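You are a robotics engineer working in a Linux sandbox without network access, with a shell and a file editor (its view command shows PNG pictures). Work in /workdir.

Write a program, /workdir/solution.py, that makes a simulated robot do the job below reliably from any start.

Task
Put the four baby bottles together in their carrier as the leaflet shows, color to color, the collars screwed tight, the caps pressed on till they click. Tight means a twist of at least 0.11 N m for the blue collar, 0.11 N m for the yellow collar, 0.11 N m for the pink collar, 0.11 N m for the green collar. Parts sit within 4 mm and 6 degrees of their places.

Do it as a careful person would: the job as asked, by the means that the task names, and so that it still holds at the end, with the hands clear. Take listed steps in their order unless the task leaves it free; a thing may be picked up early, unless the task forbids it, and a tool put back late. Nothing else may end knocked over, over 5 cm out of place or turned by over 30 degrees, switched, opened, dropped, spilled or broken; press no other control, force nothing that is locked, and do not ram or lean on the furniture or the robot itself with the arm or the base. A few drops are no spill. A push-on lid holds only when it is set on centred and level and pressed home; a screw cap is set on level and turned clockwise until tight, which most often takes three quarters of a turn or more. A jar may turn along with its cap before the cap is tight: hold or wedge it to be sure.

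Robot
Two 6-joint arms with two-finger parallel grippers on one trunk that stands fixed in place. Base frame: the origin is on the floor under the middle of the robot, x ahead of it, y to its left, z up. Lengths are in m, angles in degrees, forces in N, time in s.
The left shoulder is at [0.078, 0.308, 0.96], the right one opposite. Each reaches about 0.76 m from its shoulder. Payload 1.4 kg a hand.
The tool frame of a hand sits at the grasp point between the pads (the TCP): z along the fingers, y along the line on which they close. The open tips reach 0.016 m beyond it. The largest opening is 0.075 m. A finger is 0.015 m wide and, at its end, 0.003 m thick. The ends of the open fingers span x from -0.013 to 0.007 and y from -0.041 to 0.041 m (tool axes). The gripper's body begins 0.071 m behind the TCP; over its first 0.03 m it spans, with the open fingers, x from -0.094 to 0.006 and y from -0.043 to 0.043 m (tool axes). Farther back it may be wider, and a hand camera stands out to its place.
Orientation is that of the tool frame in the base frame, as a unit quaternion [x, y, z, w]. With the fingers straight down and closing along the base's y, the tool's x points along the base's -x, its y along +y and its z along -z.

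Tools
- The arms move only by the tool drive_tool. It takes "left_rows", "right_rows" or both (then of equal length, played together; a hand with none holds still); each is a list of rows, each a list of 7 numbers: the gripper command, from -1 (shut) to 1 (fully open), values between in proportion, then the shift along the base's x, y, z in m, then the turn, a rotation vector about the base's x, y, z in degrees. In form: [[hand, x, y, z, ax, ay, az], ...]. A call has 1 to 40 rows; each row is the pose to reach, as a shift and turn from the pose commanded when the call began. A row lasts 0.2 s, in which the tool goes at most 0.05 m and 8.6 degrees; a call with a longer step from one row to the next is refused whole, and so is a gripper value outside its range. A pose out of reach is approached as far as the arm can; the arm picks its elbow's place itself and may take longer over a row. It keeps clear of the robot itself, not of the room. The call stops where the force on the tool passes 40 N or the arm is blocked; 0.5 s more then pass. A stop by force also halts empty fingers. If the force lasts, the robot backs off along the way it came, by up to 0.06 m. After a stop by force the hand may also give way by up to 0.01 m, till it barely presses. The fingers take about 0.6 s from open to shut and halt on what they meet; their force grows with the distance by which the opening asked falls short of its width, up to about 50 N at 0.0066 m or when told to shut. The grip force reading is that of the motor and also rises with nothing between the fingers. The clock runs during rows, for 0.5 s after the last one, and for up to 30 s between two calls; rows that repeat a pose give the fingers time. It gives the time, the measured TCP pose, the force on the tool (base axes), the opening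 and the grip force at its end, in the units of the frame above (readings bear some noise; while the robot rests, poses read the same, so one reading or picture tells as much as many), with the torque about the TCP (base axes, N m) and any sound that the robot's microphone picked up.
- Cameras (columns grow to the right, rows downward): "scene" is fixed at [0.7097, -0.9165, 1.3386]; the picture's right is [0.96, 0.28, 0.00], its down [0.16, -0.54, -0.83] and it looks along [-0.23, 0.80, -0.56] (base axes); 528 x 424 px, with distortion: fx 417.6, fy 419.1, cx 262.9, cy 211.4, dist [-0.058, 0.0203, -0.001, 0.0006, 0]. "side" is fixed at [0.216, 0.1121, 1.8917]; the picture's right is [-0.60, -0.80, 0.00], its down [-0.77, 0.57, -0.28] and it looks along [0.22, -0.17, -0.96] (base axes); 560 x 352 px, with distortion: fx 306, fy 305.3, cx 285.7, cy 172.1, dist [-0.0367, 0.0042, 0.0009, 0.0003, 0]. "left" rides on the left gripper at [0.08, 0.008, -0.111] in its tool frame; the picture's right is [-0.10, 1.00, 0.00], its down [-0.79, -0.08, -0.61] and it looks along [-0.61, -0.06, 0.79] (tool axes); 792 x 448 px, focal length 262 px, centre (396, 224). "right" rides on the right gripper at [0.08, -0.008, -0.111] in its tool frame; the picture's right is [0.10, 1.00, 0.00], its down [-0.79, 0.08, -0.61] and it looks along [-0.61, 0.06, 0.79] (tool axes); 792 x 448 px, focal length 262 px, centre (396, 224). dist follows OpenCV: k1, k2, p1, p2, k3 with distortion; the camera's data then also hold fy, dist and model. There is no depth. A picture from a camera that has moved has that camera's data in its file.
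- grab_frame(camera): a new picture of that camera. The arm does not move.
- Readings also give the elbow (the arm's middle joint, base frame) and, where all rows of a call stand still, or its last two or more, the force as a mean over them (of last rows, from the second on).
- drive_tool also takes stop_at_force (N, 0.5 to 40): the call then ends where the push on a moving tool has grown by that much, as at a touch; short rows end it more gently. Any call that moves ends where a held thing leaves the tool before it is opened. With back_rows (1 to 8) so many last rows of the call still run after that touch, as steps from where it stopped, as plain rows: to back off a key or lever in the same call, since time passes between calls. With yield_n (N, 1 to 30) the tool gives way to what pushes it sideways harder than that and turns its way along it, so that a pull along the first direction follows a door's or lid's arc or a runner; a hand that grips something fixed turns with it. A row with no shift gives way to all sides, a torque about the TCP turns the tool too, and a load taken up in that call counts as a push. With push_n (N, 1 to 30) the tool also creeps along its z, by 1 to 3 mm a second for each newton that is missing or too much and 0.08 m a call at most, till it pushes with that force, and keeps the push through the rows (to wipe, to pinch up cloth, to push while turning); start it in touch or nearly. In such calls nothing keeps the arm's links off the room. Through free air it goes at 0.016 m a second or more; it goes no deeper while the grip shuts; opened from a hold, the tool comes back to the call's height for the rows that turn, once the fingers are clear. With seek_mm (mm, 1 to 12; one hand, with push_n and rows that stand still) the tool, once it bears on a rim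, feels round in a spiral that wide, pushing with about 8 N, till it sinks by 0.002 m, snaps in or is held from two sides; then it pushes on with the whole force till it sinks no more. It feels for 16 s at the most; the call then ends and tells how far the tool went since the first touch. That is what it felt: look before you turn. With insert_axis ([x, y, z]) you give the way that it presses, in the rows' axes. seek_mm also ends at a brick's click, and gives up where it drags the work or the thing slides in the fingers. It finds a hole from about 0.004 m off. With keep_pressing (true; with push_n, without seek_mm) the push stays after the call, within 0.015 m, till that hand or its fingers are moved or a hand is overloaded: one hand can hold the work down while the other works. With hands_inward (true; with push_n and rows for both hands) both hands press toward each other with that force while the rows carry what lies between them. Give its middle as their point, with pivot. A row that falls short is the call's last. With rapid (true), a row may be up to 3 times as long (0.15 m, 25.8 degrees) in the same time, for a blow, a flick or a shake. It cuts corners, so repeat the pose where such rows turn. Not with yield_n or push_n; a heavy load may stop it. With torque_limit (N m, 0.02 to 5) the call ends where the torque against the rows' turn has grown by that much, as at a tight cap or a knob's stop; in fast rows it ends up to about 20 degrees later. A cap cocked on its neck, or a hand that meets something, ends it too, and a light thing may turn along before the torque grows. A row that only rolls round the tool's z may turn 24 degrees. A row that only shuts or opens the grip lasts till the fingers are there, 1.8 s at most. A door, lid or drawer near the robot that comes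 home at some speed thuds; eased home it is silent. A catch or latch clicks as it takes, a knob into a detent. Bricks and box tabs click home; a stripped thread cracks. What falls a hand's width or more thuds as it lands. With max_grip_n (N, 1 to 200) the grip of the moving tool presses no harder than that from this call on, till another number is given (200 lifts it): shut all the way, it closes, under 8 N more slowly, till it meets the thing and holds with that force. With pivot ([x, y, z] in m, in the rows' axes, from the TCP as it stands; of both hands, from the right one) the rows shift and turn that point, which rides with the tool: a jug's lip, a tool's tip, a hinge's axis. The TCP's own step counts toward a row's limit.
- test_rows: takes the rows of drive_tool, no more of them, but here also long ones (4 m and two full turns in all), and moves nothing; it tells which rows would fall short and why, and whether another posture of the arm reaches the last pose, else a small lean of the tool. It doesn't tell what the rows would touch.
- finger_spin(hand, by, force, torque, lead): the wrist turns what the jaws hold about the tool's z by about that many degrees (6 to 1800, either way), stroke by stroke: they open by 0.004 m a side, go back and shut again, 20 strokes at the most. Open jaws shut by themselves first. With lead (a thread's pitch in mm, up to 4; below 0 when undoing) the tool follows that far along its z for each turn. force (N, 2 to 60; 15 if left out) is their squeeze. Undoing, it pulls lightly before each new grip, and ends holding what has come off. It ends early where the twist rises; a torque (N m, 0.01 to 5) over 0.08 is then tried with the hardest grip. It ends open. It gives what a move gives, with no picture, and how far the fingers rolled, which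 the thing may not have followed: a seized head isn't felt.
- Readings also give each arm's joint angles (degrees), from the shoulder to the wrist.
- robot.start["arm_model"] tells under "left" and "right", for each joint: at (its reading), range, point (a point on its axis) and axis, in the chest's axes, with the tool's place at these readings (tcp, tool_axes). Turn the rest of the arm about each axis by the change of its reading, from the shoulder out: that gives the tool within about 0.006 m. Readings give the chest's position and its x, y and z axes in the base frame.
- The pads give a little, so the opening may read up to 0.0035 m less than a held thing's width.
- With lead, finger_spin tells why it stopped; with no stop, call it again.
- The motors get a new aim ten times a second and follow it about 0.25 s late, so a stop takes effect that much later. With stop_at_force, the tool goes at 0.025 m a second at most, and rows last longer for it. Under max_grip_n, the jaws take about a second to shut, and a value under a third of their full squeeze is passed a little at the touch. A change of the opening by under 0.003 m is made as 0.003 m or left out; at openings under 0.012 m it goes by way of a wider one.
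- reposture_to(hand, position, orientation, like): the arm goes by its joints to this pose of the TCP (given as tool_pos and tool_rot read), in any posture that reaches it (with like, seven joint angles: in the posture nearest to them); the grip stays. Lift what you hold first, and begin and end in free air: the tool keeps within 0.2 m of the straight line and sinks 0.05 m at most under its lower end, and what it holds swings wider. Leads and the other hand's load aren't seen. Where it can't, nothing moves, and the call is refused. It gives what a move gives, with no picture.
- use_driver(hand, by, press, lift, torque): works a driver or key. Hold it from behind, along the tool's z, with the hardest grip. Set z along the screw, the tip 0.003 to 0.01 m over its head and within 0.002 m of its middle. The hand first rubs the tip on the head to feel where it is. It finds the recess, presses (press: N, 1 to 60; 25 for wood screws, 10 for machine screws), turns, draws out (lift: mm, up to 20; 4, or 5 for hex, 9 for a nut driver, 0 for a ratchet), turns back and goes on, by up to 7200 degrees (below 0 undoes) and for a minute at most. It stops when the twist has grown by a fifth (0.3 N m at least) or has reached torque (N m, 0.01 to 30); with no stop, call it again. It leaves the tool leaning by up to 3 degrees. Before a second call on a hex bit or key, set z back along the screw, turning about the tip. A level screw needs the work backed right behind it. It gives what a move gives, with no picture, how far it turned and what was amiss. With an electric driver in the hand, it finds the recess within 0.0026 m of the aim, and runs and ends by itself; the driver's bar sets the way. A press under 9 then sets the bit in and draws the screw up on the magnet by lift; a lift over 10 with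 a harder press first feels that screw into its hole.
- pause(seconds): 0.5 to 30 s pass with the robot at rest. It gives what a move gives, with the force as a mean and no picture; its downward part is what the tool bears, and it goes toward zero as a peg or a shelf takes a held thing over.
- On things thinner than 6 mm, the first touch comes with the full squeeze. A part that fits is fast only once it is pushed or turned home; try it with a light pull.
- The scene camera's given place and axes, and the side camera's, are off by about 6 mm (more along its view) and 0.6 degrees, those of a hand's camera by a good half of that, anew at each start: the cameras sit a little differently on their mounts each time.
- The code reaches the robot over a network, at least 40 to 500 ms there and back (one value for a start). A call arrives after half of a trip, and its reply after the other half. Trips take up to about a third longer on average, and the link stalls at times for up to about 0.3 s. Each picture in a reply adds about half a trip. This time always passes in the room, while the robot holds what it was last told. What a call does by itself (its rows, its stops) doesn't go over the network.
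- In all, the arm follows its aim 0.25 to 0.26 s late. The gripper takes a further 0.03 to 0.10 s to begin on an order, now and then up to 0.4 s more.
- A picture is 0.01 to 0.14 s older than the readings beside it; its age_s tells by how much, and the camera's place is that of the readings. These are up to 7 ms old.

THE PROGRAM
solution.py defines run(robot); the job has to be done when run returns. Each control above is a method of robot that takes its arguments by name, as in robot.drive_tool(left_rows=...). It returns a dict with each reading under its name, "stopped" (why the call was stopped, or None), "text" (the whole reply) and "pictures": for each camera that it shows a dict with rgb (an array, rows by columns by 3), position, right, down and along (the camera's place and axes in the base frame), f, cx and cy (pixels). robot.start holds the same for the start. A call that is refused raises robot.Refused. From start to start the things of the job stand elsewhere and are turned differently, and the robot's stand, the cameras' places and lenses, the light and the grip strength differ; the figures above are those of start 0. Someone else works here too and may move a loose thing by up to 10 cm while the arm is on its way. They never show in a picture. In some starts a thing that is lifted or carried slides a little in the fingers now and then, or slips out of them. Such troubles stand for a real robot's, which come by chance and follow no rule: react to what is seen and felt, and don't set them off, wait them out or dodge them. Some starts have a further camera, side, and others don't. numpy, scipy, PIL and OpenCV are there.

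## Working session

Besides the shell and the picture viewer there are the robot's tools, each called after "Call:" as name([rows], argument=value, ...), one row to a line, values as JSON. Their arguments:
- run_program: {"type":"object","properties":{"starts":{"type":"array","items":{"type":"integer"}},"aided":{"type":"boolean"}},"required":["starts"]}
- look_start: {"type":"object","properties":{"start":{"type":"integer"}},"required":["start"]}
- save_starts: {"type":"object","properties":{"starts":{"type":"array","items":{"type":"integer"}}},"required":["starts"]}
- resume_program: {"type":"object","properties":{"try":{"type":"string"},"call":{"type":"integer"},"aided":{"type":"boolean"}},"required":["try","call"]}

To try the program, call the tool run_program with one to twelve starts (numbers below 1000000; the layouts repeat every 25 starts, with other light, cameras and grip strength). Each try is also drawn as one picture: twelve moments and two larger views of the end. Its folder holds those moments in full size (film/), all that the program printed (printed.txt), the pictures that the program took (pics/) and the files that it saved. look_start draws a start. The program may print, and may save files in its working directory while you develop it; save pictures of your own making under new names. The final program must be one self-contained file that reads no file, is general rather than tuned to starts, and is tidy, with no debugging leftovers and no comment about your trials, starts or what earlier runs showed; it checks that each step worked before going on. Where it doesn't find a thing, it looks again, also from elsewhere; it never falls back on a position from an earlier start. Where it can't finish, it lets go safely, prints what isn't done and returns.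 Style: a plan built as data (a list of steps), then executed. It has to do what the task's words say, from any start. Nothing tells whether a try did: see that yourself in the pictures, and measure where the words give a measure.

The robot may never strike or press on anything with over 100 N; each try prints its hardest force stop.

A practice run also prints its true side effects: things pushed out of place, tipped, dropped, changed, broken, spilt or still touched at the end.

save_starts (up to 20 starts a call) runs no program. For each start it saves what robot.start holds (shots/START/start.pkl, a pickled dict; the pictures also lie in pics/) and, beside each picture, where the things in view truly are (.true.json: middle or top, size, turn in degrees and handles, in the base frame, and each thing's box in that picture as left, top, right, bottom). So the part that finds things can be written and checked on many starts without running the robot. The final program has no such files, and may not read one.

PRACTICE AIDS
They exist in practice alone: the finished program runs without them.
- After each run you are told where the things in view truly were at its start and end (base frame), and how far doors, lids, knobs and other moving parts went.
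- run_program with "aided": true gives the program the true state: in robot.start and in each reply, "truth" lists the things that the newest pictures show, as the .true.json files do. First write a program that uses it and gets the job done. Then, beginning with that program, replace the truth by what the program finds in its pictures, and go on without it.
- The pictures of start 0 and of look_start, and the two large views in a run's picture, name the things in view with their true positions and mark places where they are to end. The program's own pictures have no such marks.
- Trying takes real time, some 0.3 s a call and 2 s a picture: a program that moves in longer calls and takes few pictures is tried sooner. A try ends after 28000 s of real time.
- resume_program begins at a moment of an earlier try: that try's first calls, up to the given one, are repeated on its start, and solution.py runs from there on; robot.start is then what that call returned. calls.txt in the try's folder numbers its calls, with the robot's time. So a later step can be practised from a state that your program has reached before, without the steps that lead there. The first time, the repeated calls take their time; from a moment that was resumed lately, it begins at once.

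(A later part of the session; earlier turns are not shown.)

```bash
cd /workdir; cat src/i_world.py src/k_run.py
```

```text
# ---------------------------------------------------------------- the workplace

TABLE_HEIGHT = 0.74
SEARCH_BOX = np.array([[0.12, -0.66, TABLE_HEIGHT], [0.86, 0.86, TABLE_HEIGHT + 0.136]])
SEARCH_ORDER = (("carrier", "cap"), ("board", "bottle"), ("collar", "tube"), ("nipple",))
PLAIN = {"tube": "teal", "nipple": "beige"}
# Over the bottle's foot (mm): where each part comes to rest, and where it ends once it is screwed or pressed home.
SEATS = {"bottle": (0, 0), "tube": (18.4, 18.4), "nipple": (120, 120), "collar": (113, 107), "cap": (122, 120)}
# How far over its seat a part is clear of the others, and how far over it the last look is taken (mm).
DEPTHS = {"bottle": (34, 34), "tube": (107, 32), "nipple": (20, 19), "collar": (57, 15), "cap": (48, 12)}
WELL_FLOOR = 4 * MM
SEEN = 0.33
FEW_EDGES = 40


class Workplace(Scene):
    """Knows where the things are, and keeps that up to date from pictures."""

    def __init__(self, arms):
        super().__init__(arms, TABLE_HEIGHT)
        self.carrier, self.boards = Thing("carrier", "white"), [Thing("board", "wood"), Thing("board", "wood")]
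        self.parts = [Thing(kind, PLAIN.get(kind, colour)) for kind in PARTS for colour in COLOURS]
        self.things = [self.carrier, *self.boards, *self.parts]
        self.stacks, self.fast = {colour: [] for colour in COLOURS}, set()
        self.floor = self.tabletop = self.cluttered = None

    def seat(self, kind, colour, home=False):
        """Where a part goes in the bottle of a colour."""
        below, depth = self.stacks[colour][:PARTS.index(kind)], DEPTHS[kind][0] * MM
        if kind == "bottle":
            return Spot(shift(*self.carrier.shape.places[COLOURS.index(colour)] + WELL_FLOOR * UP), [self.carrier], depth)
        return Spot(shift(z=SEATS[kind][home] * MM), below + [self.carrier], depth)

    def spot_of(self, thing):
        """Where a thing lies: in the open, or on one of the bottles."""
        for stack in self.stacks.values():
            if stack and thing not in stack and np.hypot(*(thing.middle - stack[0].middle)[:2]) < 0.02:
                return Spot(invert(stack[0].pose) @ thing.pose, stack + [self.carrier])
        return Spot(thing.pose)

    def loose(self, kind, colour):
        """The parts that could go into the bottle of a colour next."""
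        return [part for part in self.parts if part.kind == kind and part.colour == PLAIN.get(kind, colour)
                and not any(part in stack for stack in self.stacks.values())]

    def riders(self, thing):
        if thing is self.carrier:
            return [part for stack in self.stacks.values() for part in stack]
        return next((stack[1:] for stack in self.stacks.values() if stack[:1] == [thing]), [])

    def move(self, thing, pose):
        for rider in self.riders(thing):
            rider.pose = rigid(pose @ invert(thing.pose) @ rider.pose)
        thing.pose = rigid(pose)

    def ground_under(self, points):
        """The height of the table or a board under points."""
        ground = np.full(len(points), self.table)
        for board in self.boards:
            if board.pose is not None:
                over = (np.abs(apply(invert(board.pose), points)[:, :2]) < board.shape.half[:2]).all(1)
                ground[over] += 2 * board.shape.half[2]
        return ground

    def height_of(self, thing, pose):
        """How far a thing at a pose would float over the ground."""
        points = apply(pose, thing.shape.surface(3 * MM)[0])
        return (points[:, 2] - self.ground_under(points)).min() if thing.kind in PARTS else pose[2, 3] - self.table

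    def grounded(self, thing):
        """A thing's pose, put right by how it can rest: set down if it nearly does, and straight on flat ground."""
        pose, middle = thing.pose, shift(*thing.shape.middle)
        points = apply(pose, thing.shape.surface(6 * MM)[0])
        propped = thing.kind in PARTS and (np.ptp(self.ground_under(points)) > 0
                                           or self.distances(points, self.standing(thing))[0].min() < 2 * MM)
        change = min((tilt * DEG - thing.tilt for tilt in (0, LYING.get(thing.kind, 0), 180)), key=abs)
        if abs(change) * thing.shape.reach < (1.5 if propped else 12) * MM:
            pose = nudged(pose @ middle, rotvec=change * unit(np.cross(UP, pose[:3, 2]))) @ invert(middle)
        height = self.height_of(thing, pose)
        return nudged(pose, -height * UP) if -0.012 < height < (0.004 if propped else 0.008) else pose

    def on_floor(self, picture, points):
        """The values of a map of the floor at points."""
        cells = np.round((points[..., :2] - self.floor[0, 0, :2]) / Votes.CELL).astype(int)
        return picture[cells[..., 1].clip(0, picture.shape[0] - 1), cells[..., 0].clip(0, picture.shape[1] - 1)]

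    def floor_room(self, mover, boards=False):
        """Maps of the distance to the nearest thing, and to the nearest edge of the table or a board."""
        things, edges = np.ones_like(self.tabletop), cv2.erode(self.tabletop, np.ones((5, 5)))
        things[(np.abs(self.floor[..., :2]) < PLATFORM[:2] + 0.03).all(-1) | self.cluttered] = 0
        for thing in self.standing(mover, *self.riders(mover)):
            points = apply(thing.pose, thing.shape.surface(6 * MM)[0])
            outline = cv2.convexHull(np.round((points - self.floor[0, 0])[:, :2] / Votes.CELL).astype(np.int32))
            if thing.kind == "board":
                cv2.drawContours(edges, [outline], 0, 0, cv2.FILLED if boards else 1)
            else:
                cv2.fillConvexPoly(things, outline, 0)
        return [cv2.distanceTransform(free, cv2.DIST_L2, 5) * Votes.CELL for free in (things, edges)]

    def learn_room(self, views, points):
        """Note the tabletop, the leaflet and whatever else stands about, from the first survey."""
        for arm in self.arms:
            arm.palette = learn_palette([view for view in views if view.arm is arm], self.table)
        votes = Votes(views, SEARCH_BOX[0], SEARCH_BOX[1] - 0.132 * UP)
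        bare = cv2.morphologyEx(np.uint8(votes.share[TABLE, 0] > 55), cv2.MORPH_OPEN, np.ones((4, 4)))
        self.floor = votes.floor
        self.tabletop = cv2.fillConvexPoly(np.zeros_like(bare), cv2.convexHull(cv2.findNonZero(bare)), 1)
        self.locate(views)
        self.things.append(leaflet_among(points, self.table, views))
        apart, ground = self.distances(points, self.standing())
        for arm in self.arms:
            apart = np.minimum(apart, KDTree(arm_balls(arm.root, arm.parked, FULL_OPEN)[0]).query(points)[0] - 0.06)
        points = points[(apart > 0.025) & (ground > 0.02) & (points[:, 0] > PLATFORM[0] + 0.03)]
        crowded = KDTree(points).query_ball_point(points, 0.05, return_length=True) >= 4
        self.clutter = KDTree(np.r_[points[crowded], np.zeros((1, 3))])
        self.cluttered = self.clutter.query(self.floor + 0.03 * UP, distance_upper_bound=0.04)[0] < 1

    def hints(self, thing):
        """Poses off the ground at which a part may be."""
        pegs = [peg.pose for peg in self.standing() if peg.kind == "peg" and thing.kind == "tube"]
        return pegs + [self.seat(thing.kind, colour).pose for colour, stack in self.stacks.items()
                       if PARTS[len(stack):][:1] == (thing.kind,) and self.carrier.pose is not None]

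    def find(self, things, votes, effort):
        """Search for things that look alike; those that are not borne out stay lost."""
        allowed = cv2.dilate(self.tabletop, np.ones((11, 11))) > 0
        trials = [replace(thing) for thing in things]
        search(trials, votes, self.standing(*things, *self.riders(things[0])), allowed, self.hints(things[0]), effort)
        for thing, trial in zip(things, trials):
            if trial.pose is not None and trial.worth > (SURE if thing.kind in PARTS and effort == 1 else 0.2):
                thing.pose = trial.pose if thing.pose is None else thing.pose
                self.move(thing, trial.pose)
                self.move(thing, self.grounded(thing))

    def locate(self, views):
        """Search the views for the things whose places are not known."""
        for effort, kinds in product((1, 3), SEARCH_ORDER):
            lost = [thing for thing in self.things if thing.pose is None and thing.kind in kinds]
            votes = Votes(views, *SEARCH_BOX, self.standing()) if lost else None
            for _, alike in groupby(lost, key=str):
                alike = list(alike)
                self.find(alike, votes, effort)
                if alike[0].kind == "board" and alike[0].pose is not None:
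                    self.things = [thing for thing in self.things if thing.kind != "peg"]
                    self.things += pegs_on([b for b in self.boards if b.pose is not None], views, self.standing())

    def review(self, views):
        """Check the known things against new views, and search for those that are gone."""
        if self.carrier.pose is not None:
            worth, pose = polished(self.carrier, self.carrier.pose, views, self.standing())
            if worth > 0.2:
                self.move(self.carrier, pose)
                self.move(self.carrier, self.grounded(self.carrier))
            else:
                self.find([self.carrier], Votes(views, *SEARCH_BOX), 3)
        for colour, stack in self.stacks.items():
            while stack and not self.sits(stack[-1], colour, views, 1.5):
                stack.pop()
        for thing in self.standing(self.carrier, *self.riders(self.carrier)):
            if thing.kind in (*PARTS, "board"):
                worth, thing.pose = polished(thing, thing.pose, views, self.standing())
                thing.pose = self.grounded(thing) if worth > (0.3 if thing.kind in PARTS else 0.2) else None
        self.locate(views)
        for kind, (colour, stack) in product(PARTS, self.stacks.items()):
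            if len(stack) == PARTS.index(kind) and self.carrier.pose is not None:
                seat = self.seat(kind, colour).pose
                stack += [part for part in self.loose(kind, colour) if part.pose is not None
                          and np.linalg.norm((part.pose - seat)[:3, 3]) < 0.01 and self.sits(part, colour, views)][:1]
        self.fast &= set(self.riders(self.carrier))

    def fit(self, thing, views, leeway, moves):
        """The best fit of a thing with its riders; if the first is poor, more set out from other poses."""
        others = self.standing() + [arm.load for arm in self.arms if arm.load]
        riders, middle, best = self.riders(thing), shift(*thing.shape.middle), None
        others = [other for other in others if other is not thing and other not in riders]
        for move in [np.zeros(6), *moves]:
            motion = nudged(thing.pose @ middle, move[:3], move[3:]) @ invert(thing.pose @ middle)
            members = [replace(member, pose=motion @ member.pose) for member in [thing, *riders]]
            fit = fit_edges(members[0], views, others, leeway, 4, 9, members[1:])
            fit.support *= fit.edges / (fit.edges + 8)
            if best is None or fit.support > best.support + 0.04:
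                best = fit
            if best.support > (0.6 if thing.kind == "tube" else 0.5):
                break
        return best

    def shown(self, thing, views):
        """How many edge points of a thing and its riders the views would show."""
        others = self.standing() + [arm.load for arm in self.arms if arm.load]
        return sum(len(joint_contour(view, thing, self.riders(thing), others)[0]) for view in views)

    def sight(self, thing, views):
        """Correct a standing thing's pose from near views, unless they show too little of it."""
        if self.shown(thing, views) < FEW_EDGES:
            return False
        upright, middle = thing.tilt < 2.5 * DEG, shift(*thing.shape.middle)
        if upright:
            self.move(thing, nudged(thing.pose @ middle, rotvec=np.cross(thing.pose[:3, 2], UP)) @ invert(middle))
        tilt = (0.3 if upright else 2.5) * DEG
        moves = [[size * np.cos(angle), size * np.sin(angle), 0, 0, 0, 0]
                 for size in (3.5 * MM, 7 * MM) for angle in np.arange(6) * 60 * DEG + 150 * size]
        fit = self.fit(thing, views, [2.5 * MM, 2.5 * MM, 1 * MM, tilt, tilt, 2.5 * DEG], moves)
        if fit.support < SEEN:
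            raise Failed(f"the {thing} is not where it was")
        self.move(thing, fit.pose)
        return True

    def sight_load(self, arm, view):
        """Correct how a hand holds its load, which may have slid or swung between the pads."""
        axes = np.kron(np.eye(2), view.tool[:3, :3])
        leeway = axes @ np.diag([3 * MM, 1 * MM, 3 * MM, 2 * DEG, 6 * DEG, 2 * DEG]) ** 2 @ axes.T
        arm.load.pose = view.tool @ arm.hold
        lever = apply(arm.hold, arm.load.shape.middle)
        slips = np.random.default_rng(0).normal(0, np.geomspace(0.5, 4, 90)[:, None] * [3 * MM, 3 * MM, 7 * DEG])
        moves = [axes @ np.r_[[x, 0, z] + np.cross([0, swing, 0], lever), 0, swing, 0] for x, z, swing in slips]
        fit = self.fit(arm.load, [view], leeway, moves)
        if fit.support < SEEN:
            raise Failed(f"the {arm.load} does not show in the fingers as it should")
        arm.load.pose, arm.hold = fit.pose, invert(view.tool) @ fit.pose

    def sits(self, part, colour, views, leniency=1.0):
        """Whether the views show a part on its seat; if so, it is taken to be just there."""
        low, high = SEATS[part.kind][1] * MM, SEATS[part.kind][part in self.fast] * MM
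        base = self.seat(part.kind, colour).base[0]
        with suppress(Failed):
            self.sight(base, best_views(base, views, self.standing(*self.riders(base)), 4))
        seat, others = self.seat(part.kind, colour, True).pose, self.standing(part)
        trials = [replace(part, pose=seat @ shift(z=rise)) for rise in np.arange(0, high - low + MM, 3 * MM)]
        views = best_views(trials[0], views, others, 6)
        fit = max((fit_edges(trial, views, others, [2 * MM] * 3 + [3 * DEG] * 3, 3, 9) for trial in trials),
                  key=attrgetter("support"))
        miss = apply(invert(seat) @ fit.pose, part.shape.middle) - part.shape.middle
        rise = np.clip(miss[2], 0, high - low)
        error = max(np.abs(miss - rise * UP).max() / (3 * MM), angle_between(fit.pose[:3, 2], seat[:3, 2]) / (5 * DEG))
        if fit.edges < FEW_EDGES or fit.support * leniency < SEEN or error > leniency:
            return False
        part.pose = seat @ shift(*miss[:2] * (part.kind == "bottle"), rise)
        return True

    def viewpoints(self, arm, thing):
        """Poses from which a hand's camera sees a thing well, the handiest first, each from a new side."""
        heading = np.arctan2(*(thing.middle - arm.root[:3, 3])[1::-1]) / DEG
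        poses = np.array([tool_pose((0, 0, 0), heading + swing, lean, roll)
                          for swing, lean, roll in product((0, -40, 40), (10, 30, 50), (0, -50, 50))])
        cameras = poses @ arm.mount
        rays = cameras[:, :3, :3] @ unit([0, -0.35, 1])
        poses[:, :3, 3] = thing.middle - (0.22 + thing.shape.reach) * rays - cameras[:, :3, 3]
        q, costs = reach_costs(self, arm, poses, 4 * MM)
        costs += np.where(self.travel_room(arm, q, FULL_OPEN) > 0.015, np.abs(rays[:, 2] + 0.7), np.inf)
        points = apply(thing.pose, thing.shape.surface(thing.shape.reach / 2)[0])
        for k in np.flatnonzero(np.isfinite(costs)):
            eye = (poses[k] @ arm.mount)[:3, 3]
            costs[k] += 4 * sum(blocked(other, eye, points, 0).mean() for other in self.standing(thing)
                                if other.kind in PARTS and other not in self.riders(thing))
        while np.isfinite(costs).any():
            yield poses[costs.argmin()]
            costs[rays @ rays[costs.argmin()] > np.cos(25 * DEG)] = np.inf


# ---------------------------------------------------------------- the plan

@dataclass(frozen=True)
class Step:
    """A skill of Hands and what it is used on."""
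    action: str
    kind: str
    colour: str = ""

    def __str__(self):
        return " ".join(filter(None, (self.action, "the", self.colour, self.kind)))


# The leaflet's order. Within one kind of part the colours may come in any order.
PLAN = [
    Step("explore", "workplace"),
    Step("fetch", "carrier"),
    *(Step("put", kind, colour) for kind in ("bottle", "tube", "nipple") for colour in COLOURS),
    *(Step(action, "collar", colour) for colour in COLOURS for action in ("put", "screw")),
    *(Step(action, "cap", colour) for colour in COLOURS for action in ("put", "press")),
    Step("inspect", "bottles"),
]
TRIES = 9
MISHAPS = 40


class Job:
    """Takes the steps in their order; one that fails is tried again after the others of its kind."""

    def __init__(self, robot):
        self.hands = Hands(robot)
        self.taken, self.failures, self.cramped = set(), Counter(), Counter()

    def is_done(self, step):
        """Steps on a bottle count as done only as long as their part is known to be in place."""
        if not step.colour:
            return step in self.taken
        part = self.hands.world.stacks[step.colour][PARTS.index(step.kind):][:1]
        return bool(part) and (step.action == "put" or part[0] in self.hands.world.fast)

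    def next_step(self):
        due, colours = [], set()
        for step in PLAN:
            if not self.is_done(step) and step.colour not in colours:
                colours |= {step.colour} - {""}
                if self.failures[step] < TRIES:
                    due.append(step)
                elif step.action == "explore":
                    return None
        return min((step for step in due if step.kind == due[0].kind), key=self.failures.__getitem__, default=None)

    def work(self):
        hands, tangled, unsure = self.hands, False, False
        while self.failures.total() < MISHAPS:
            step = None
            try:
                if tangled:
                    hands.get_clear()
                if unsure and PLAN[0] in self.taken:
                    hands.world.review(hands.survey())
                tangled = unsure = False
                if not (step := self.next_step()):
                    return
                hands.margin = MARGINS[min(self.cramped[step], len(MARGINS) - 1)]
                getattr(hands, step.action)(step.kind, step.colour)
                self.taken.add(step)
            except Failed as trouble:
                print(f"Could not {step or 'recover'}: {trouble}.")
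                self.failures[step] += 1
                self.cramped[step] += isinstance(trouble, Cramped)
                if hands.out and not isinstance(trouble, Cramped):
                    hands.out.shunned.append(hands.goal)
                tangled = True
                unsure |= not isinstance(trouble, Hindered) or any(arm.load for arm in hands.arms)

    def finish(self):
        """Let go, take the hands out of the way and tell what is not done."""
        for action in (self.hands.get_clear, self.hands.park):
            with suppress(Failed):
                action()
        undone = [str(step) for step in PLAN if not self.is_done(step)]
        print("Not done: " + "; ".join(undone) + "." if undone else "All four bottles are put together.")


def run(robot):
    job = Job(robot)
    job.work()
    job.finish()
```

```bash
cd /workdir; cat src/j_skills.py
```

```text
# ---------------------------------------------------------------- skills

# For the left arm (the right one mirrors them): the tool's position, heading, lean and roll.
SURVEY = (((0.30, 0.47, 0.95), 25, 0, 25), ((0.28, 0.51, 0.96), -25, 0, -35), ((0.42, 0.51, 1.06), 65, 25, 80),
          ((0.24, 0.30, 1.00), -20, 30, 95), ((0.34, 0.08, 0.97), -40, 40, 65), ((0.37, 0.21, 0.97), -100, 45, -30),
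          ((0.41, 0.02, 0.96), -90, 20, -10), ((0.49, 0.31, 0.96), -30, 45, -30), ((0.45, 0.02, 1.02), -10, 25, -45),
          ((0.45, 0.05, 0.96), -5, 40, -30), ((0.31, 0.14, 0.98), -15, 45, -85), ((0.44, 0.35, 0.95), 5, 0, -65),
          ((0.40, 0.56, 0.96), 25, 10, -30), ((0.44, 0.58, 0.95), 0, 35, -5))
SQUEEZE = {"carrier": 45, "bottle": 15, "tube": 12, "nipple": 6, "collar": 15, "cap": 12}
MARGINS = np.array([4, 2, 0.5, -1.5, -3]) * MM
STIR = np.linspace(0, 2 * np.pi, 9)
NOTCH = 6 * DEG
THREAD = 720 * DEG
TIGHT = 0.135


class Hands:
    """What the arms can do with the things. Only one arm at a time is away from its parking place."""

    def __init__(self, robot):
        self.arms = [Arm(robot, name) for name in ("left", "right")]
        self.world = Workplace(self.arms)
        self.out, self.goal, self.margin, self.surveys = None, None, MARGINS[0], 0

    # ------------------------------------------------------------ getting about and looking

    def park(self):
        if self.out:
            self.out.follow(self.world.route(self.out, self.out.parked, self.out.opening))
            self.out = None

    def travel(self, arm, pose, opening=None):
        if self.out is not arm:
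            self.park()
        q, room = arm.solve(pose)
        if room < -1 * DEG:
            raise Hindered(f"a pose is out of the {arm.name} arm's reach")
        self.out, self.goal = arm, pose
        arm.follow(self.world.route(arm, q, max(arm.opening, opening or 0)), opening=opening)

    def survey(self):
        """Pictures of the whole table from both hands, each time from somewhat other places."""
        views, random = [], np.random.default_rng(self.surveys)
        for arm in sorted(self.arms, key=lambda arm: arm is not self.out):
            for (x, y, z), yaw, pitch, roll in SURVEY:
                pose = tool_pose((x, y * arm.side, z), yaw * arm.side, pitch, roll * arm.side)
                other = nudged(pose, random.uniform([-0.03, -0.04, 0], [0.02, 0.04, 0.02]), random.normal(0, 8 * DEG) * UP)
                with suppress(Hindered):
                    self.travel(arm, other if self.surveys and arm.solve(other)[1] > 3 * DEG else pose, FULL_OPEN)
                    views.append(arm.look())
        self.park()
        self.surveys += 1
        return views

    def look_at(self, thing, count):
        """Pictures of a thing from several sides."""
        views = []
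        for arm in sorted(self.arms, key=lambda arm: arm is not self.out):
            for pose in islice(self.world.viewpoints(arm, thing), count - len(views)):
                with suppress(Hindered):
                    self.travel(arm, pose, FULL_OPEN)
                    views.append(arm.look())
        return views

    def check_seat(self, arm, part, colour):
        """See that a part sits on its seat; if the view from here leaves a doubt, look from other sides."""
        if not (self.world.sits(part, colour, [arm.look()]) or self.world.sits(part, colour, self.look_at(part, 3))):
            raise Failed(f"the {part} does not sit right")

    # ------------------------------------------------------------ mishaps

    def get_clear(self):
        """Draw back from whatever went wrong, and put down what is still held."""
        arm = self.out
        if arm and arm.load:
            arm.shut(SQUEEZE[arm.load.kind])
            if arm.opening < 3 * MM:
                arm.load.pose, arm.load = None, None
        if arm:
            self.back_off(arm)
        if arm and arm.load:
            self.set_aside(arm)

    def back_off(self, arm):
        """Raise the hand till it has room; empty fingers open first."""
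        if not arm.load and arm.grip == -1:
            arm.open_to(min(arm.opening + 0.012, FULL_OPEN))
        q, room = arm.solve(shift(z=np.arange(0, 0.15, 0.01)) @ arm.pose)
        reached = np.logical_and.accumulate(np.r_[True, room[1:] > -0.5 * DEG])
        top = np.minimum(self.world.travel_room(arm, q[reached], arm.opening), 0.015).argmax()
        if top:
            arm.follow(q[1:top + 1], 0.4)

    def set_aside(self, arm):
        """Put the load down wherever there is room, even if it cannot be seen well."""
        grasp = Grasp(invert(arm.hold), arm.width)
        for leaning_too, margin in product((False, True), MARGINS[::2]):
            for _, spot in resting_spots(self.world, arm.load, leaning_too):
                stop = stop_at(self.world, arm, arm.load, spot, grasp, margin)
                if stop:
                    self.travel(arm, stop.hover)
                    arm.slide(nudged(stop.pose, 0.01 * unit(stop.lane)), 0.3)
                    arm.slide(stop.pose, 0.12, learn=False)
                    return self.release(arm, stop, stop.pose @ arm.hold)
        raise Failed(f"there is no room to put down the {arm.load}")

    # ------------------------------------------------------------ picking and placing

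    def take(self, move):
        """Look at a thing from close by, grip it and lift it."""
        arm, thing, stop, world = move.arm, move.thing, move.stop, self.world
        self.travel(arm, stop.hover, stop.opening)
        hold, axis = invert(stop.pose) @ thing.pose, thing.pose[:3, 2].copy()
        world.sight(thing, [arm.look()])
        pose = thing.pose @ invert(hold)
        if np.linalg.norm(pose[:3, 3] - stop.pose[:3, 3]) > 6 * MM or angle_between(thing.pose[:3, 2], axis) > 6 * DEG:
            world.move(thing, world.grounded(thing))
            raise Hindered(f"the {thing} lies a little differently")
        hover, near = nudged(pose, stop.lane), nudged(pose, 0.018 * unit(stop.lane))
        arm.follow(arm.line(hover) + arm.line(near, hover), 0.45)
        arm.settle(near, 1.5 * MM, tries=1, onward=pose)
        arm.slide(pose, 0.15)
        arm.settle(pose, 2.2 * MM, tries=1)
        arm.shut(SQUEEZE[thing.kind])
        if not 0.5 * move.grasp.width < arm.opening < move.grasp.width + 5 * MM:
            raise Failed(f"the fingers did not get hold of the {thing}")
        arm.load, arm.width = thing, move.grasp.width
        arm.hold = shift(*(invert(arm.pose) @ pose)[:3, 3] * [1, 0, 1]) @ hold
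        world.fast.discard(thing)
        arm.slide(hover, 0.4)
        world.sight_load(arm, arm.look())

    def aim(self, arm, spot):
        """Look at the load and at what it goes onto, or at the carrier if that is hidden."""
        view = arm.look()
        self.world.sight_load(arm, view)
        if spot.base and not self.world.sight(spot.base[0], [view]):
            self.world.sight(spot.base[-1], [view])

    def lay(self, arm, spot):
        """Bring the load over a spot, set it down there, let go and draw back."""
        thing = arm.load
        for _ in range(3):
            grasp = Grasp(invert(arm.hold), arm.width)
            stop = next(filter(None, (stop_at(self.world, arm, thing, spot, grasp, margin)
                                      for margin in self.margin - np.array([0, 2, 4.5]) * MM)), None)
            if stop is None:
                raise Hindered(f"the {thing} cannot be set down as it is held")
            spin = invert(spot.pose) @ stop.pose @ arm.hold
            self.travel(arm, stop.hover)
            self.aim(arm, spot)
            change = invert(stop.pose) @ spot.pose @ spin @ invert(arm.hold)
            if np.linalg.norm(change[:3, 3]) < 5 * MM and np.linalg.norm(rotvec_of(change)) < 4 * DEG:
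                break

        def tool(height):
            return nudged(spot.pose @ spin @ invert(arm.hold), unit(stop.lane) * height)

        top = np.linalg.norm(stop.lane)
        entry = min(top, DEPTHS[thing.kind][1] * MM) if spot.base else 0.012
        arm.follow(arm.line(tool(top)) + arm.line(tool(entry), tool(top)), 0.35)
        if spot.base:
            self.insert(arm, spot, tool, entry)
        else:
            arm.settle(tool(entry), 1.5 * MM, tries=1, onward=tool(0))
            arm.slide(tool(-2 * MM), 0.12, learn=False)
        self.release(arm, stop, spot.pose @ spin)

    def insert(self, arm, spot, tool, entry):
        """Lower the load onto its seat, stirring it a little where it catches."""
        def seated():
            return (invert(spot.pose) @ arm.pose @ arm.hold)[2, 3] < 2.2 * MM

        for _ in range(3):
            self.aim(arm, spot)
            arm.settle(tool(entry), tries=2, onward=tool(0))
            arm.slide(tool(-4 * MM), 0.12, learn=False)
            for radius in (1.5 * MM, 3 * MM):
                if not seated():
                    circle = shift(*radius * np.array([np.cos(STIR), np.sin(STIR)])) @ tool(-5 * MM)
                    arm.follow(arm.solve(np.r_[circle, [tool(-5 * MM)]])[0], 0.04, learn=False)
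            if seated():
                return
            arm.slide(tool(entry), 0.25, learn=False)
        raise Failed(f"the {arm.load} does not go onto its seat")

    def release(self, arm, stop, pose):
        """Leave the load at a pose and draw back along the lane."""
        hover = nudged(arm.pose, stop.lane)
        arm.open_to(stop.opening)
        self.world.move(arm.load, pose)
        arm.load = None
        arm.slide(hover, 0.4)

    def shunt(self, move, spot):
        """Put a thing down somewhere else, and see how it came to rest."""
        self.take(move)
        self.lay(move.arm, spot)
        self.world.sight(move.thing, [move.arm.look()])
        self.world.move(move.thing, self.world.grounded(move.thing))

    # ------------------------------------------------------------ working on a bottle

    def hover_over(self, arm, bottle, pose, opening):
        """Come to hover over a pose (the bottle's axes) and look at the bottle; returns the lane."""
        heights = np.arange(0.03, 0.075, 0.01)
        rooms = arm.solve(bottle.pose @ shift(z=heights) @ pose)[1]
        lane = heights[np.argmax(np.minimum(rooms, 3 * DEG) + 0.01 * heights)] * UP
        self.travel(arm, nudged(bottle.pose @ pose, lane), opening)
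        self.world.sight(bottle, [arm.look()])
        return lane

    def stroke(self, stack):
        """The arm, and the tool's poses on the bottle a notch apart, for the longest clockwise turn of a collar."""
        options, count = [], round(2 * np.pi / NOTCH)
        for arm, lean in product(self.arms, (0, 7.5, 15, 22.5)):
            grip = leaning(lean, (SEATS["collar"][1] + 1.5 + 5.9 * np.sin(lean * DEG)) * MM)
            poses = turn(2, -np.arange(count) * NOTCH) @ grip
            (q, room), (pushed, below), (_, above) = (arm.solve(stack[0].pose @ shift(z=z) @ poses) for z in (0, -0.03, 0.03))
            clear = np.min([*self.world.clearance(arm, q, 0.06, stack[-1], stack),
                            body_room(arm, self.world.other(arm), pushed, 0.06)], 0)
            good = (room > 3 * DEG) & (np.minimum(below, above) > 0) & (clear > self.margin - 3 * MM)
            runs = [np.logical_and.accumulate(np.roll(good, -first)).sum() for first in range(count)]
            options.append((max(runs) - lean / 2, arm, np.roll(poses, -np.argmax(runs), 0)[:max(runs)]))
        _, arm, poses = max(options, key=itemgetter(0))
        if len(poses) < 7:
            raise Cramped(f"no hand has room to turn the {stack[-1]}")
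        return arm, poses

    def tighten(self, arm, poses, wedge):
        """Turn a collar stroke by stroke till its twist rises; returns that twist and the notch at which it ended.

        Pushing down, and at last also sideways against the well, keeps the bottle from turning along."""
        turned, idle, twists = 0.0, [], []
        while True:
            arm.shut(30)
            push, notch = -20 * UP, 0
            arm.bear(poses[[0] * 4], np.outer([0.35, 0.7, 1, 1], push))
            twist = 0.0
            while notch < len(poses) - 1 and twist < TIGHT:
                late = turned > THREAD
                push = -28 * UP + 6 * wedge if late else -20 * UP
                part = poses[notch:notch + (7 if late or turned < THREAD / 3 else 21)]
                arm.bear(np.r_[part, part[-1:]], push)
                notch, turned = notch + len(part) - 1, turned + (len(part) - 1) * NOTCH
                (twists if late else idle).append(arm.moment[2])
                twist = np.mean(twists[-3:]) - np.median(idle[:8]) if len(twists) >= 3 else 0.0
            arm.bear(poses[[notch] * 4], np.outer([0.65, 0.3, 0, 0], push))
            arm.open_to(0.06)
            if twist >= TIGHT or turned > 2 * THREAD:
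                return twist, notch
            arm.follow(arm.solve(poses[::-1])[0])

    # ------------------------------------------------------------ the steps of the plan

    def explore(self, kind, colour):
        """Calibrate the arms and find the things."""
        for arm in self.arms:
            arm.follow([arm.parked])
        views = self.survey()
        self.world.learn_room(views, calibrate(self.arms, views))

    def fetch(self, kind, colour):
        """Stand the carrier where both arms work on it well."""
        world = self.world
        if world.carrier.pose is None:
            raise Failed("the carrier is not to be seen")
        present = carrier_costs(world, world.carrier, world.carrier.pose[None])[0]
        for cost, spot in carrier_spots(world, world.carrier):
            move = cheapest_move(world, [world.carrier], spot, self.margin) if cost < present - 1.5 else None
            if move:
                return self.shunt(move, spot)
        if present > 8:
            raise Cramped("the carrier cannot be brought within reach")

    def put(self, kind, colour):
        """Put a part on its seat, if need be after laying it down in a handier way."""
        world, seat = self.world, self.world.seat(kind, colour)
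        parts = [part for part in world.loose(kind, colour) if part.pose is not None]
        if not parts or world.carrier.pose is None:
            raise Failed(f"the {kind} or the carrier is not to be seen")
        move = cheapest_move(world, parts, seat, self.margin)
        if move is None or move.cost > 7:
            options = (option for part in parts for option in islice(shunts(world, part, seat, self.margin), 8))
            first, spot, onward = min(options, key=lambda option: option[0].cost + min(option[2], 20),
                                      default=(None, None, None))
            if first and (move is None or max(first.cost, onward) < move.cost - 1.5):
                self.shunt(first, spot)
                move = cheapest_move(world, [first.thing], seat, self.margin)
        if move is None:
            raise Cramped(f"no grasp brings the {kind} to its seat")
        self.take(move)
        move.arm.heard = ""
        self.lay(move.arm, seat)
        if kind == "cap" and move.arm.clicked:
            world.fast.add(move.thing)
        self.check_seat(move.arm, move.thing, colour)
        world.stacks[colour].append(move.thing)

    def screw(self, kind, colour):
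        """Screw a collar tight."""
        world, stack = self.world, self.world.stacks[colour]
        bottle, collar = stack[0], stack[-1]
        arm, poses = self.stroke(stack)
        middle = len(poses) // 2
        lane = self.hover_over(arm, bottle, poses[middle], 0.06)
        poses, along = bottle.pose @ poses, world.carrier.pose[:3, 0]
        arm.slide(poses[middle], 0.3)
        arm.follow(arm.solve(poses[middle::-1])[0])
        twist, notch = self.tighten(arm, poses, along * np.sign((world.carrier.middle - bottle.middle) @ along))
        arm.follow(arm.solve(poses[np.linspace(notch, middle, abs(notch - middle) + 1).astype(int)])[0])
        arm.slide(nudged(poses[middle], lane), 0.4)
        if twist >= TIGHT:
            world.fast.add(collar)
        self.check_seat(arm, collar, colour)
        if twist < TIGHT:
            raise Hindered(f"the {collar} took a twist of only {twist:.2f} N m")

    def press(self, kind, colour):
        """Press on the middle of a cap with the fingertips till it clicks."""
        world, stack, options = self.world, self.world.stacks[colour], []
        bottle, cap = stack[0], stack[-1]
        for arm, lean in product(self.arms, np.arange(0, 38, 7.5)):
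            poses = (shift(z=SEATS[kind][0] * MM + cap.shape.height) @ SPINS @ turn(1, np.pi - lean * DEG)
                     @ shift(-6 * MM * (lean > 0), 0, -16.5 * MM))
            costs = np.max([reach_costs(world, arm, bottle.pose @ shift(z=z) @ poses, self.margin)[1]
                            for z in (-0.03, 0.03)], 0)
            clear = world.clearance(arm, arm.solve(bottle.pose @ poses)[0], 0.01, cap, stack)[0]
            costs += (lean / 30) ** 2 + np.where(clear > self.margin, 0, np.inf)
            options.append((costs.min(), arm, poses[costs.argmin()]))
        cost, arm, pose = min(options, key=itemgetter(0))
        if np.isinf(cost):
            raise Cramped(f"no hand has room to press the {cap}")
        lane = self.hover_over(arm, bottle, pose, 0.03)
        pose = bottle.pose @ pose
        arm.slide(nudged(pose, 8 * MM * UP), 0.35, opening=0.01)
        arm.settle(nudged(pose, 8 * MM * UP), 1.5 * MM, tries=1, onward=pose)
        arm.slide(pose, 0.1, learn=False)
        arm.heard = ""
        for force in (22, 31):
            if not arm.clicked:
                arm.bear(np.array([pose] * 8), np.outer(np.minimum(np.linspace(0.3, 1.3, 8), 1), -force * UP))
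        if arm.clicked:
            world.fast.add(cap)
        arm.bear(np.array([pose] * 4), np.outer([14, 7, 0, 0], -UP))
        arm.slide(nudged(pose, lane), 0.35, opening=0.06)
        self.check_seat(arm, cap, colour)
        if not arm.clicked:
            stack.pop()
            raise Hindered(f"the {cap} did not click and has to be set on anew")

    def inspect(self, kind, colour):
        """See that the finished bottles stand in the carrier as they should."""
        views = self.look_at(self.world.carrier, 3)
        for colour, stack in self.world.stacks.items():
            for part in stack[:1] + stack[-1:]:
                if not (self.world.sits(part, colour, views, 1.3) or self.world.sits(part, colour, self.look_at(part, 2), 1.3)):
                    raise Failed(f"the {part} does not sit right any more")
```

```bash
cd /workdir; cat devrun.py harness.py build.py; python build.py dev && wc solution.py
```

```text
class Spy:
    def __init__(s,r,n=0): s.r=r; s.start=r.start; s.Refused=r.Refused; s.n=n; s.truth=r.start.get('truth',[]); s.t=0
    def __getattr__(s,name):
        def f(**k):
            s.n+=1; o=getattr(s.r,name)(**k)
            if o.get('truth'): s.truth=o['truth']
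            if name!='grab_frame':
                s.t=o.get('time_s',s.t); o.pop('pictures',None)
                REPLIES.append((s.n,name,k,{a:b for a,b in o.items() if a!='truth'}))
                extra=[l for l in o['text'].split('\n') if not l.startswith(('left_','right_','time_s','chest','stops so far')) and 'joints allow a turn' not in l]
                if any(extra): say('   ##',' | '.join(extra)[:300])
            return o
        return f
R=H=None; _print=print
def say(*a): DETAIL.append(f'{R.n} t{R.t:.0f} p{len(PICS)-1} '+' '.join(map(str,a)))
def print(*a): say('!!',*a); _print(f'{R.n} p{len(PICS)-1}',*a)
def true_of(th):
    c=[t for t in R.truth if th.kind in t['name'].split()[-1] and (th.colour not in COLOURS or th.colour in t['name'])]
    if not c or th.pose is None: return ''
    m=th.middle+(th.kind=='carrier')*.015*UP; t=min(c,key=lambda t:np.linalg.norm(m-t['centre'])); d=(m-t['centre'])*1e3
    return f" T{d} tilt {th.tilt/DEG:.0f}/{t['tilt']}" if np.linalg.norm(d)<40 or th.colour in COLOURS else ' T?'
def wrap(cls,name):
    def deco(g):
        f=getattr(cls,name); setattr(cls,name,lambda *a,**k:g(f,*a,**k))
    return deco
def snap(): return [(t.kind,t.colour,t.pose.copy()) for t in H.world.things if t.pose is not None]
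@wrap(Arm,'look')
def _(f,a):
    v=f(a); PICS.append(dict(hand=a.name,angles=v.angles,opening=v.opening,pose=v.pose,mount=a.mount,note='',things=[],n=R.n,truth=R.truth,focal=v.focal,all=snap(),fits=[])); return v
@wrap(Workplace,'fit')
def _(f,w,th,views,leeway,moves):
    t0=time.process_time(); o=f(w,th,views,leeway,moves); new=replace(th,pose=o.pose); held=any(a.load is th for a in w.arms); P=PICS[-1]
    R3=views[0].tool[:3,:3].T if held else np.eye(3)
    say(f"   {'hold' if held else 'sight'} {th} s{o.support:.2f} n{o.edges} p{paint_match(new,views,w.standing(th))[0]:.2f} d{R3@(new.middle-th.middle)*1e3} a{angle_between(new.pose[:3,2],th.pose[:3,2])/DEG:.1f}"+true_of(new)+(' MULTI' if time.process_time()-t0>.25 else ''))
    P['fits'].append(dict(thing=(th.kind,th.colour,th.pose.copy()),riders=[(t.kind,t.colour,t.pose.copy()) for t in w.riders(th)],pose=o.pose,support=o.support,held=held))
    P['things']+=[(t.kind,t.colour,o.pose@invert(th.pose)@t.pose) for t in [th,*w.riders(th)]]; P['note']+=f'{th.kind[:3]}{o.support:.2f} '; return o
@wrap(Workplace,'sits')
def _(f,w,part,colour,views,*l):
    o=f(w,part,colour,views,*l); seat=w.seat(part.kind,colour,part in w.fast).pose; tr=replace(part,pose=seat); O=w.standing(part); V=best_views(tr,views,O,6)
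    fit=fit_edges(tr,V,O,[2*MM]*3+[3*DEG]*3,3,9); tr.pose=fit.pose; miss=apply(invert(seat)@fit.pose,part.shape.middle)-part.shape.middle
    say(f'   sits {part} {o} s{fit.support:.2f} n{fit.edges} miss{miss*1e3} a{angle_between(fit.pose[:3,2],seat[:3,2])/DEG:.1f}'+true_of(tr))
    PICS[-1]['things'].insert(0,(part.kind,part.colour,fit.pose)); PICS[-1]['note']+=f'sits{o}'; return o
@wrap(Workplace,'locate')
def _(f,w,views):
    lost=[t for t in w.things if t.pose is None]; f(w,views)
    say('located',[f'{t} {"NONE" if t.pose is None else np.round(t.middle*1e3)}' for t in lost if len(lost)<15 or t.pose is None])
@wrap(Arm,'shut')
def _(f,a,force): f(a,force); say(f'   shut {a.opening*1e3:.1f} f{a.reply[a.name+"_grasp_force"]} z{a.pose[2,3]*1e3:.1f}')
@wrap(Arm,'bear')
def _(f,a,P,F): f(a,P,F); say(f'   bear {np.reshape(F,(-1,3))[-1]} F{a.force} Mz{a.moment[2]:.2f} d{(a.pose[:3,3]-P[-1][:3,3])*1e3}')
@wrap(Arm,'slide')
def _(f,a,goal,speed=.5,**k):
    f(a,goal,speed,**k)
    if speed<.16: say(f'   slid miss{(a.pose[:3,3]-goal[:3,3])*1e3} F{a.force}')
@wrap(Hands,'take')
def _(f,h,m): say(f'  take {m.thing} {m.arm.name} cost{m.cost:.1f} w{m.grasp.width*1e3:.0f} lean{np.arctan2(m.grasp.pose[0,2],-m.grasp.pose[2,2])/DEG:.0f} at{m.thing.middle*1e3} tilt{m.thing.tilt/DEG:.0f} lane{m.stop.lane*1e3} open{m.stop.opening*1e3:.0f}'); f(h,m)
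@wrap(Hands,'lay')
def _(f,h,a,spot): say(f'  lay {a.load} at{spot.pose[:3,3]*1e3}'); f(h,a,spot)
def ckpt(h,label): CKPT[R.n]=dumps(h); say('CKPT',label)
for _n in('fetch','put','screw','press','inspect'):
    @wrap(Hands,_n)
    def _(f,h,kind,colour,_n=_n):
        ckpt(h,f'{_n} {kind} {colour}')
        if R.n>=STOP_AT or (_n,kind) == STOP_STEP: raise KeyboardInterrupt
        f(h,kind,colour)
@wrap(Hands,'get_clear')
def _(f,h): say('CLEAR'); f(h)
@wrap(Hands,'survey')
def _(f,h):
    say('SURVEY')
    if h.surveys>=MAX_SURVEYS: raise KeyboardInterrupt
    return f(h)
STOP_AT=1500; MAX_SURVEYS=4; STOP_STEP=None; EXPERIMENT=None
_run=run; _init=Hands.__init__
def run(robot):
    global R,H
    R=Spy(robot,RESUME[0] if RESUME else 0)
    def init(h,r):
        global H
        H=h
        if RESUME: h.__dict__.update(loads(RESUME[1],R).__dict__); Hands.explore=lambda *a:None; Hands.fetch=Hands.fetch if RESUME[0]<62 else Hands.explore
        else: _init(h,r)
    Hands.__init__=init
    try: EXPERIMENT(Hands(R)) if EXPERIMENT else _run(R)
    except KeyboardInterrupt: pass
    finally:
        _print(f'calls {R.n} t{R.t:.0f} cpu {time.process_time():.0f}')
        pickle.dump((PICS,REPLIES),open('log.pkl','wb')); pickle.dump(CKPT,open('ckpt.pkl','wb')); open('detail.txt','w').write('\n'.join(DETAIL)+'\n')

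# ---- dev harness
import pickle,time,io,zlib,base64
np.set_printoptions(precision=1,suppress=True,linewidth=170)
PICS=[];REPLIES=[];CKPT={};DETAIL=[]
def dumps(obj):
    G=globals()
    class P(pickle.Pickler):
        def persistent_id(s,o):
            if type(o).__name__ in('Spy','FakeRobot','Robot'): return 'ROBOT'
            if isinstance(o,type) and G.get(o.__name__) is o and o.__module__==Thing.__module__: return o.__name__
    b=io.BytesIO(); P(b).dump(obj); return zlib.compress(b.getvalue(),1)
def loads(data,robot):
    G=globals()
    class U(pickle.Unpickler):
        def persistent_load(s,n): return robot if n=='ROBOT' else G[n]
    return U(io.BytesIO(zlib.decompress(data))).load()
"""build.py final | dev[:EXPFILE] [RUN CALL] [NAME=VALUE...]"""
import sys,base64,pickle,os
MODS=[m[:-3] for m in sorted(os.listdir('src')) if m[1]=='_' and m.endswith('.py')]
if __name__=='__main__':
    s=''.join(open(f'src/{m}.py').read() for m in MODS)
    args=[a for a in sys.argv[1:] if '=' not in a]
    if args[0]!='final':
        s+=open('harness.py').read()
        if len(args)>1:
            C=pickle.load(open(f'runs/{args[1]}/ckpt.pkl','rb')); n=int(args[2])
            s+='\nRESUME=(%d,base64.b64decode(%r))\n'%(n,base64.b64encode(C[n]))
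        else: s+='\nRESUME=None\n'
        s+=open('devrun.py').read()
        if ':' in args[0]: s+=open(args[0].split(':')[1]+'.py').read()
        s+=''.join(a+'\n' for a in sys.argv[1:] if '=' in a)
    open('solution.py','w').write(s)
  2478  15258 128145 solution.py
```

Call:
run_program(starts=[111,102], aided=true)

```text
start 111: the program ran to its end; ended at 1589 s after 761 calls; force stops 0; side effects: none; picture: runs/026_start111/film.png
truly, at the start (base frame, m): bottle carrier middle [0.486, -0.023, 0.758], turned 0.0 degrees; blue baby bottle middle [0.354, 0.284, 0.808], turned 31.0 degrees; vent tube middle [0.385, 0.093, 0.756], turned -130.0 degrees; bottle nipple middle [0.31, -0.321, 0.77], turned -2.0 degrees; yellow baby bottle middle [0.609, 0.206, 0.808], turned 81.0 degrees; vent tube middle [0.519, 0.095, 0.757], turned 120.0 degrees; bottle nipple middle [0.435, -0.341, 0.77], turned 167.0 degrees; pink baby bottle middle [0.477, 0.303, 0.808], turned -9.0 degrees; vent tube middle [0.524, 0.21, 0.761], turned 63.0 degrees; bottle nipple middle [0.503, -0.33, 0.77], turned 91.0 degrees; green baby bottle middle [0.38, 0.187, 0.808], turned -39.0 degrees; vent tube middle [0.615, 0.111, 0.758], turned 161.0 degrees; bottle nipple middle [0.602, -0.203, 0.761], turned 87.0 degrees; blue collar middle [0.505, -0.412, 0.758], turned 91.0 degrees; blue bottle cap middle [0.426, -0.495, 0.774], turned 91.0 degrees; yellow collar middle [0.345, -0.415, 0.758], turned 91.0 degrees
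truly, at the end (base frame, m): bottle carrier middle [0.345, -0.099, 0.758], turned -78.0 degrees; blue baby bottle middle [0.319, 0.022, 0.809], turned 137.0 degrees; vent tube middle [0.32, 0.022, 0.825], turned -86.0 degrees; bottle nipple middle [0.352, -0.139, 0.891], turned -60.0 degrees; yellow baby bottle middle [0.336, -0.058, 0.809], turned -176.0 degrees; vent tube middle [0.352, -0.139, 0.825], turned -30.0 degrees; bottle nipple middle [0.32, 0.023, 0.891], turned 21.0 degrees; pink baby bottle middle [0.353, -0.139, 0.809], turned -166.0 degrees; vent tube middle [0.37, -0.219, 0.825], turned 165.0 degrees; bottle nipple middle [0.336, -0.058, 0.891], turned -75.0 degrees; green baby bottle middle [0.37, -0.219, 0.809], turned 75.0 degrees; vent tube middle [0.336, -0.057, 0.825], turned -171.0 degrees; bottle nipple middle [0.37, -0.219, 0.891], turned -128.0 degrees; blue collar middle [0.319, 0.022, 0.867], turned -49.0 degrees; blue bottle cap middle [0.319, 0.022, 0.895], turned 175.0 degrees; yellow collar middle [0.336, -0.058, 0.867], turned -51.0 degrees
245 p79 Could not put the green tube: a straight move leaves the arm's reach.
761 p192 All four bottles are put together.
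calls 761 t1589 cpu 95

start 102: the program ran to its end; ended at 1664 s after 759 calls; force stops 0; side effects: bottle nipple3 is still touched; picture: runs/026_start102/film.png
truly, at the start (base frame, m): bottle carrier middle [0.342, 0.053, 0.758], turned -157.0 degrees; blue baby bottle middle [0.255, 0.452, 0.808], turned -113.0 degrees; vent tube middle [0.232, 0.297, 0.806], turned 93.0 degrees; bottle nipple middle [0.245, -0.183, 0.77], turned 90.0 degrees; yellow baby bottle middle [0.319, 0.257, 0.808], turned 36.0 degrees; vent tube middle [0.222, 0.376, 0.761], turned -18.0 degrees; bottle nipple middle [0.318, -0.167, 0.77], turned 144.0 degrees; pink baby bottle middle [0.4, 0.444, 0.808], turned -83.0 degrees; vent tube middle [0.331, 0.506, 0.757], turned -16.0 degrees; bottle nipple middle [0.405, -0.183, 0.77], turned 90.0 degrees; green baby bottle middle [0.297, 0.369, 0.808], turned -168.0 degrees; vent tube middle [0.419, 0.315, 0.761], turned 16.0 degrees; bottle nipple middle [0.491, -0.2, 0.77], turned -162.0 degrees; blue collar middle [0.421, -0.249, 0.758], turned 87.0 degrees; blue bottle cap middle [0.317, -0.401, 0.77], turned 0.0 degrees; yellow collar middle [0.245, -0.265, 0.758], turned 90.0 degrees
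truly, at the end (base frame, m): bottle carrier middle [0.338, 0.056, 0.758], turned -156.0 degrees; blue baby bottle middle [0.45, 0.106, 0.809], turned -24.0 degrees; vent tube middle [0.45, 0.105, 0.825], turned -85.0 degrees; bottle nipple middle [0.302, 0.037, 0.891], turned -125.0 degrees; yellow baby bottle middle [0.376, 0.072, 0.809], turned 118.0 degrees; vent tube middle [0.302, 0.038, 0.825], turned -150.0 degrees; bottle nipple middle [0.45, 0.105, 0.891], turned -18.0 degrees; pink baby bottle middle [0.301, 0.039, 0.809], turned -62.0 degrees; vent tube middle [0.375, 0.071, 0.825], turned 150.0 degrees; bottle nipple middle [0.375, 0.071, 0.891], turned -76.0 degrees; green baby bottle middle [0.217, -0.003, 0.814], turned 173.0 degrees; vent tube middle [0.213, -0.006, 0.83], turned -161.0 degrees; bottle nipple middle [0.196, -0.021, 0.894], turned 84.0 degrees; blue collar middle [0.45, 0.106, 0.867], turned -69.0 degrees; blue bottle cap middle [0.317, -0.401, 0.77], turned 0.0 degrees; yellow collar middle [0.376, 0.072, 0.867], turned 125.0 degrees
186 p61 Could not put the pink tube: the teal tube cannot be set down as it is held.
616 p160 Could not screw the green collar: a move fell short.
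618 p160 Could not recover: a move fell short.
630 p161 Could not screw the green collar: a move fell short.
635 p162 Could not screw the green collar: a move fell short.
637 p163 Could not screw the green collar: the green bottle is not where it was.
638 p163 Could not recover: a move fell short.
699 p192 Could not screw the green collar: the green bottle is not where it was.
759 p221 Could not screw the green collar: the green bottle is not where it was.
calls 759 t1664 cpu 115
```

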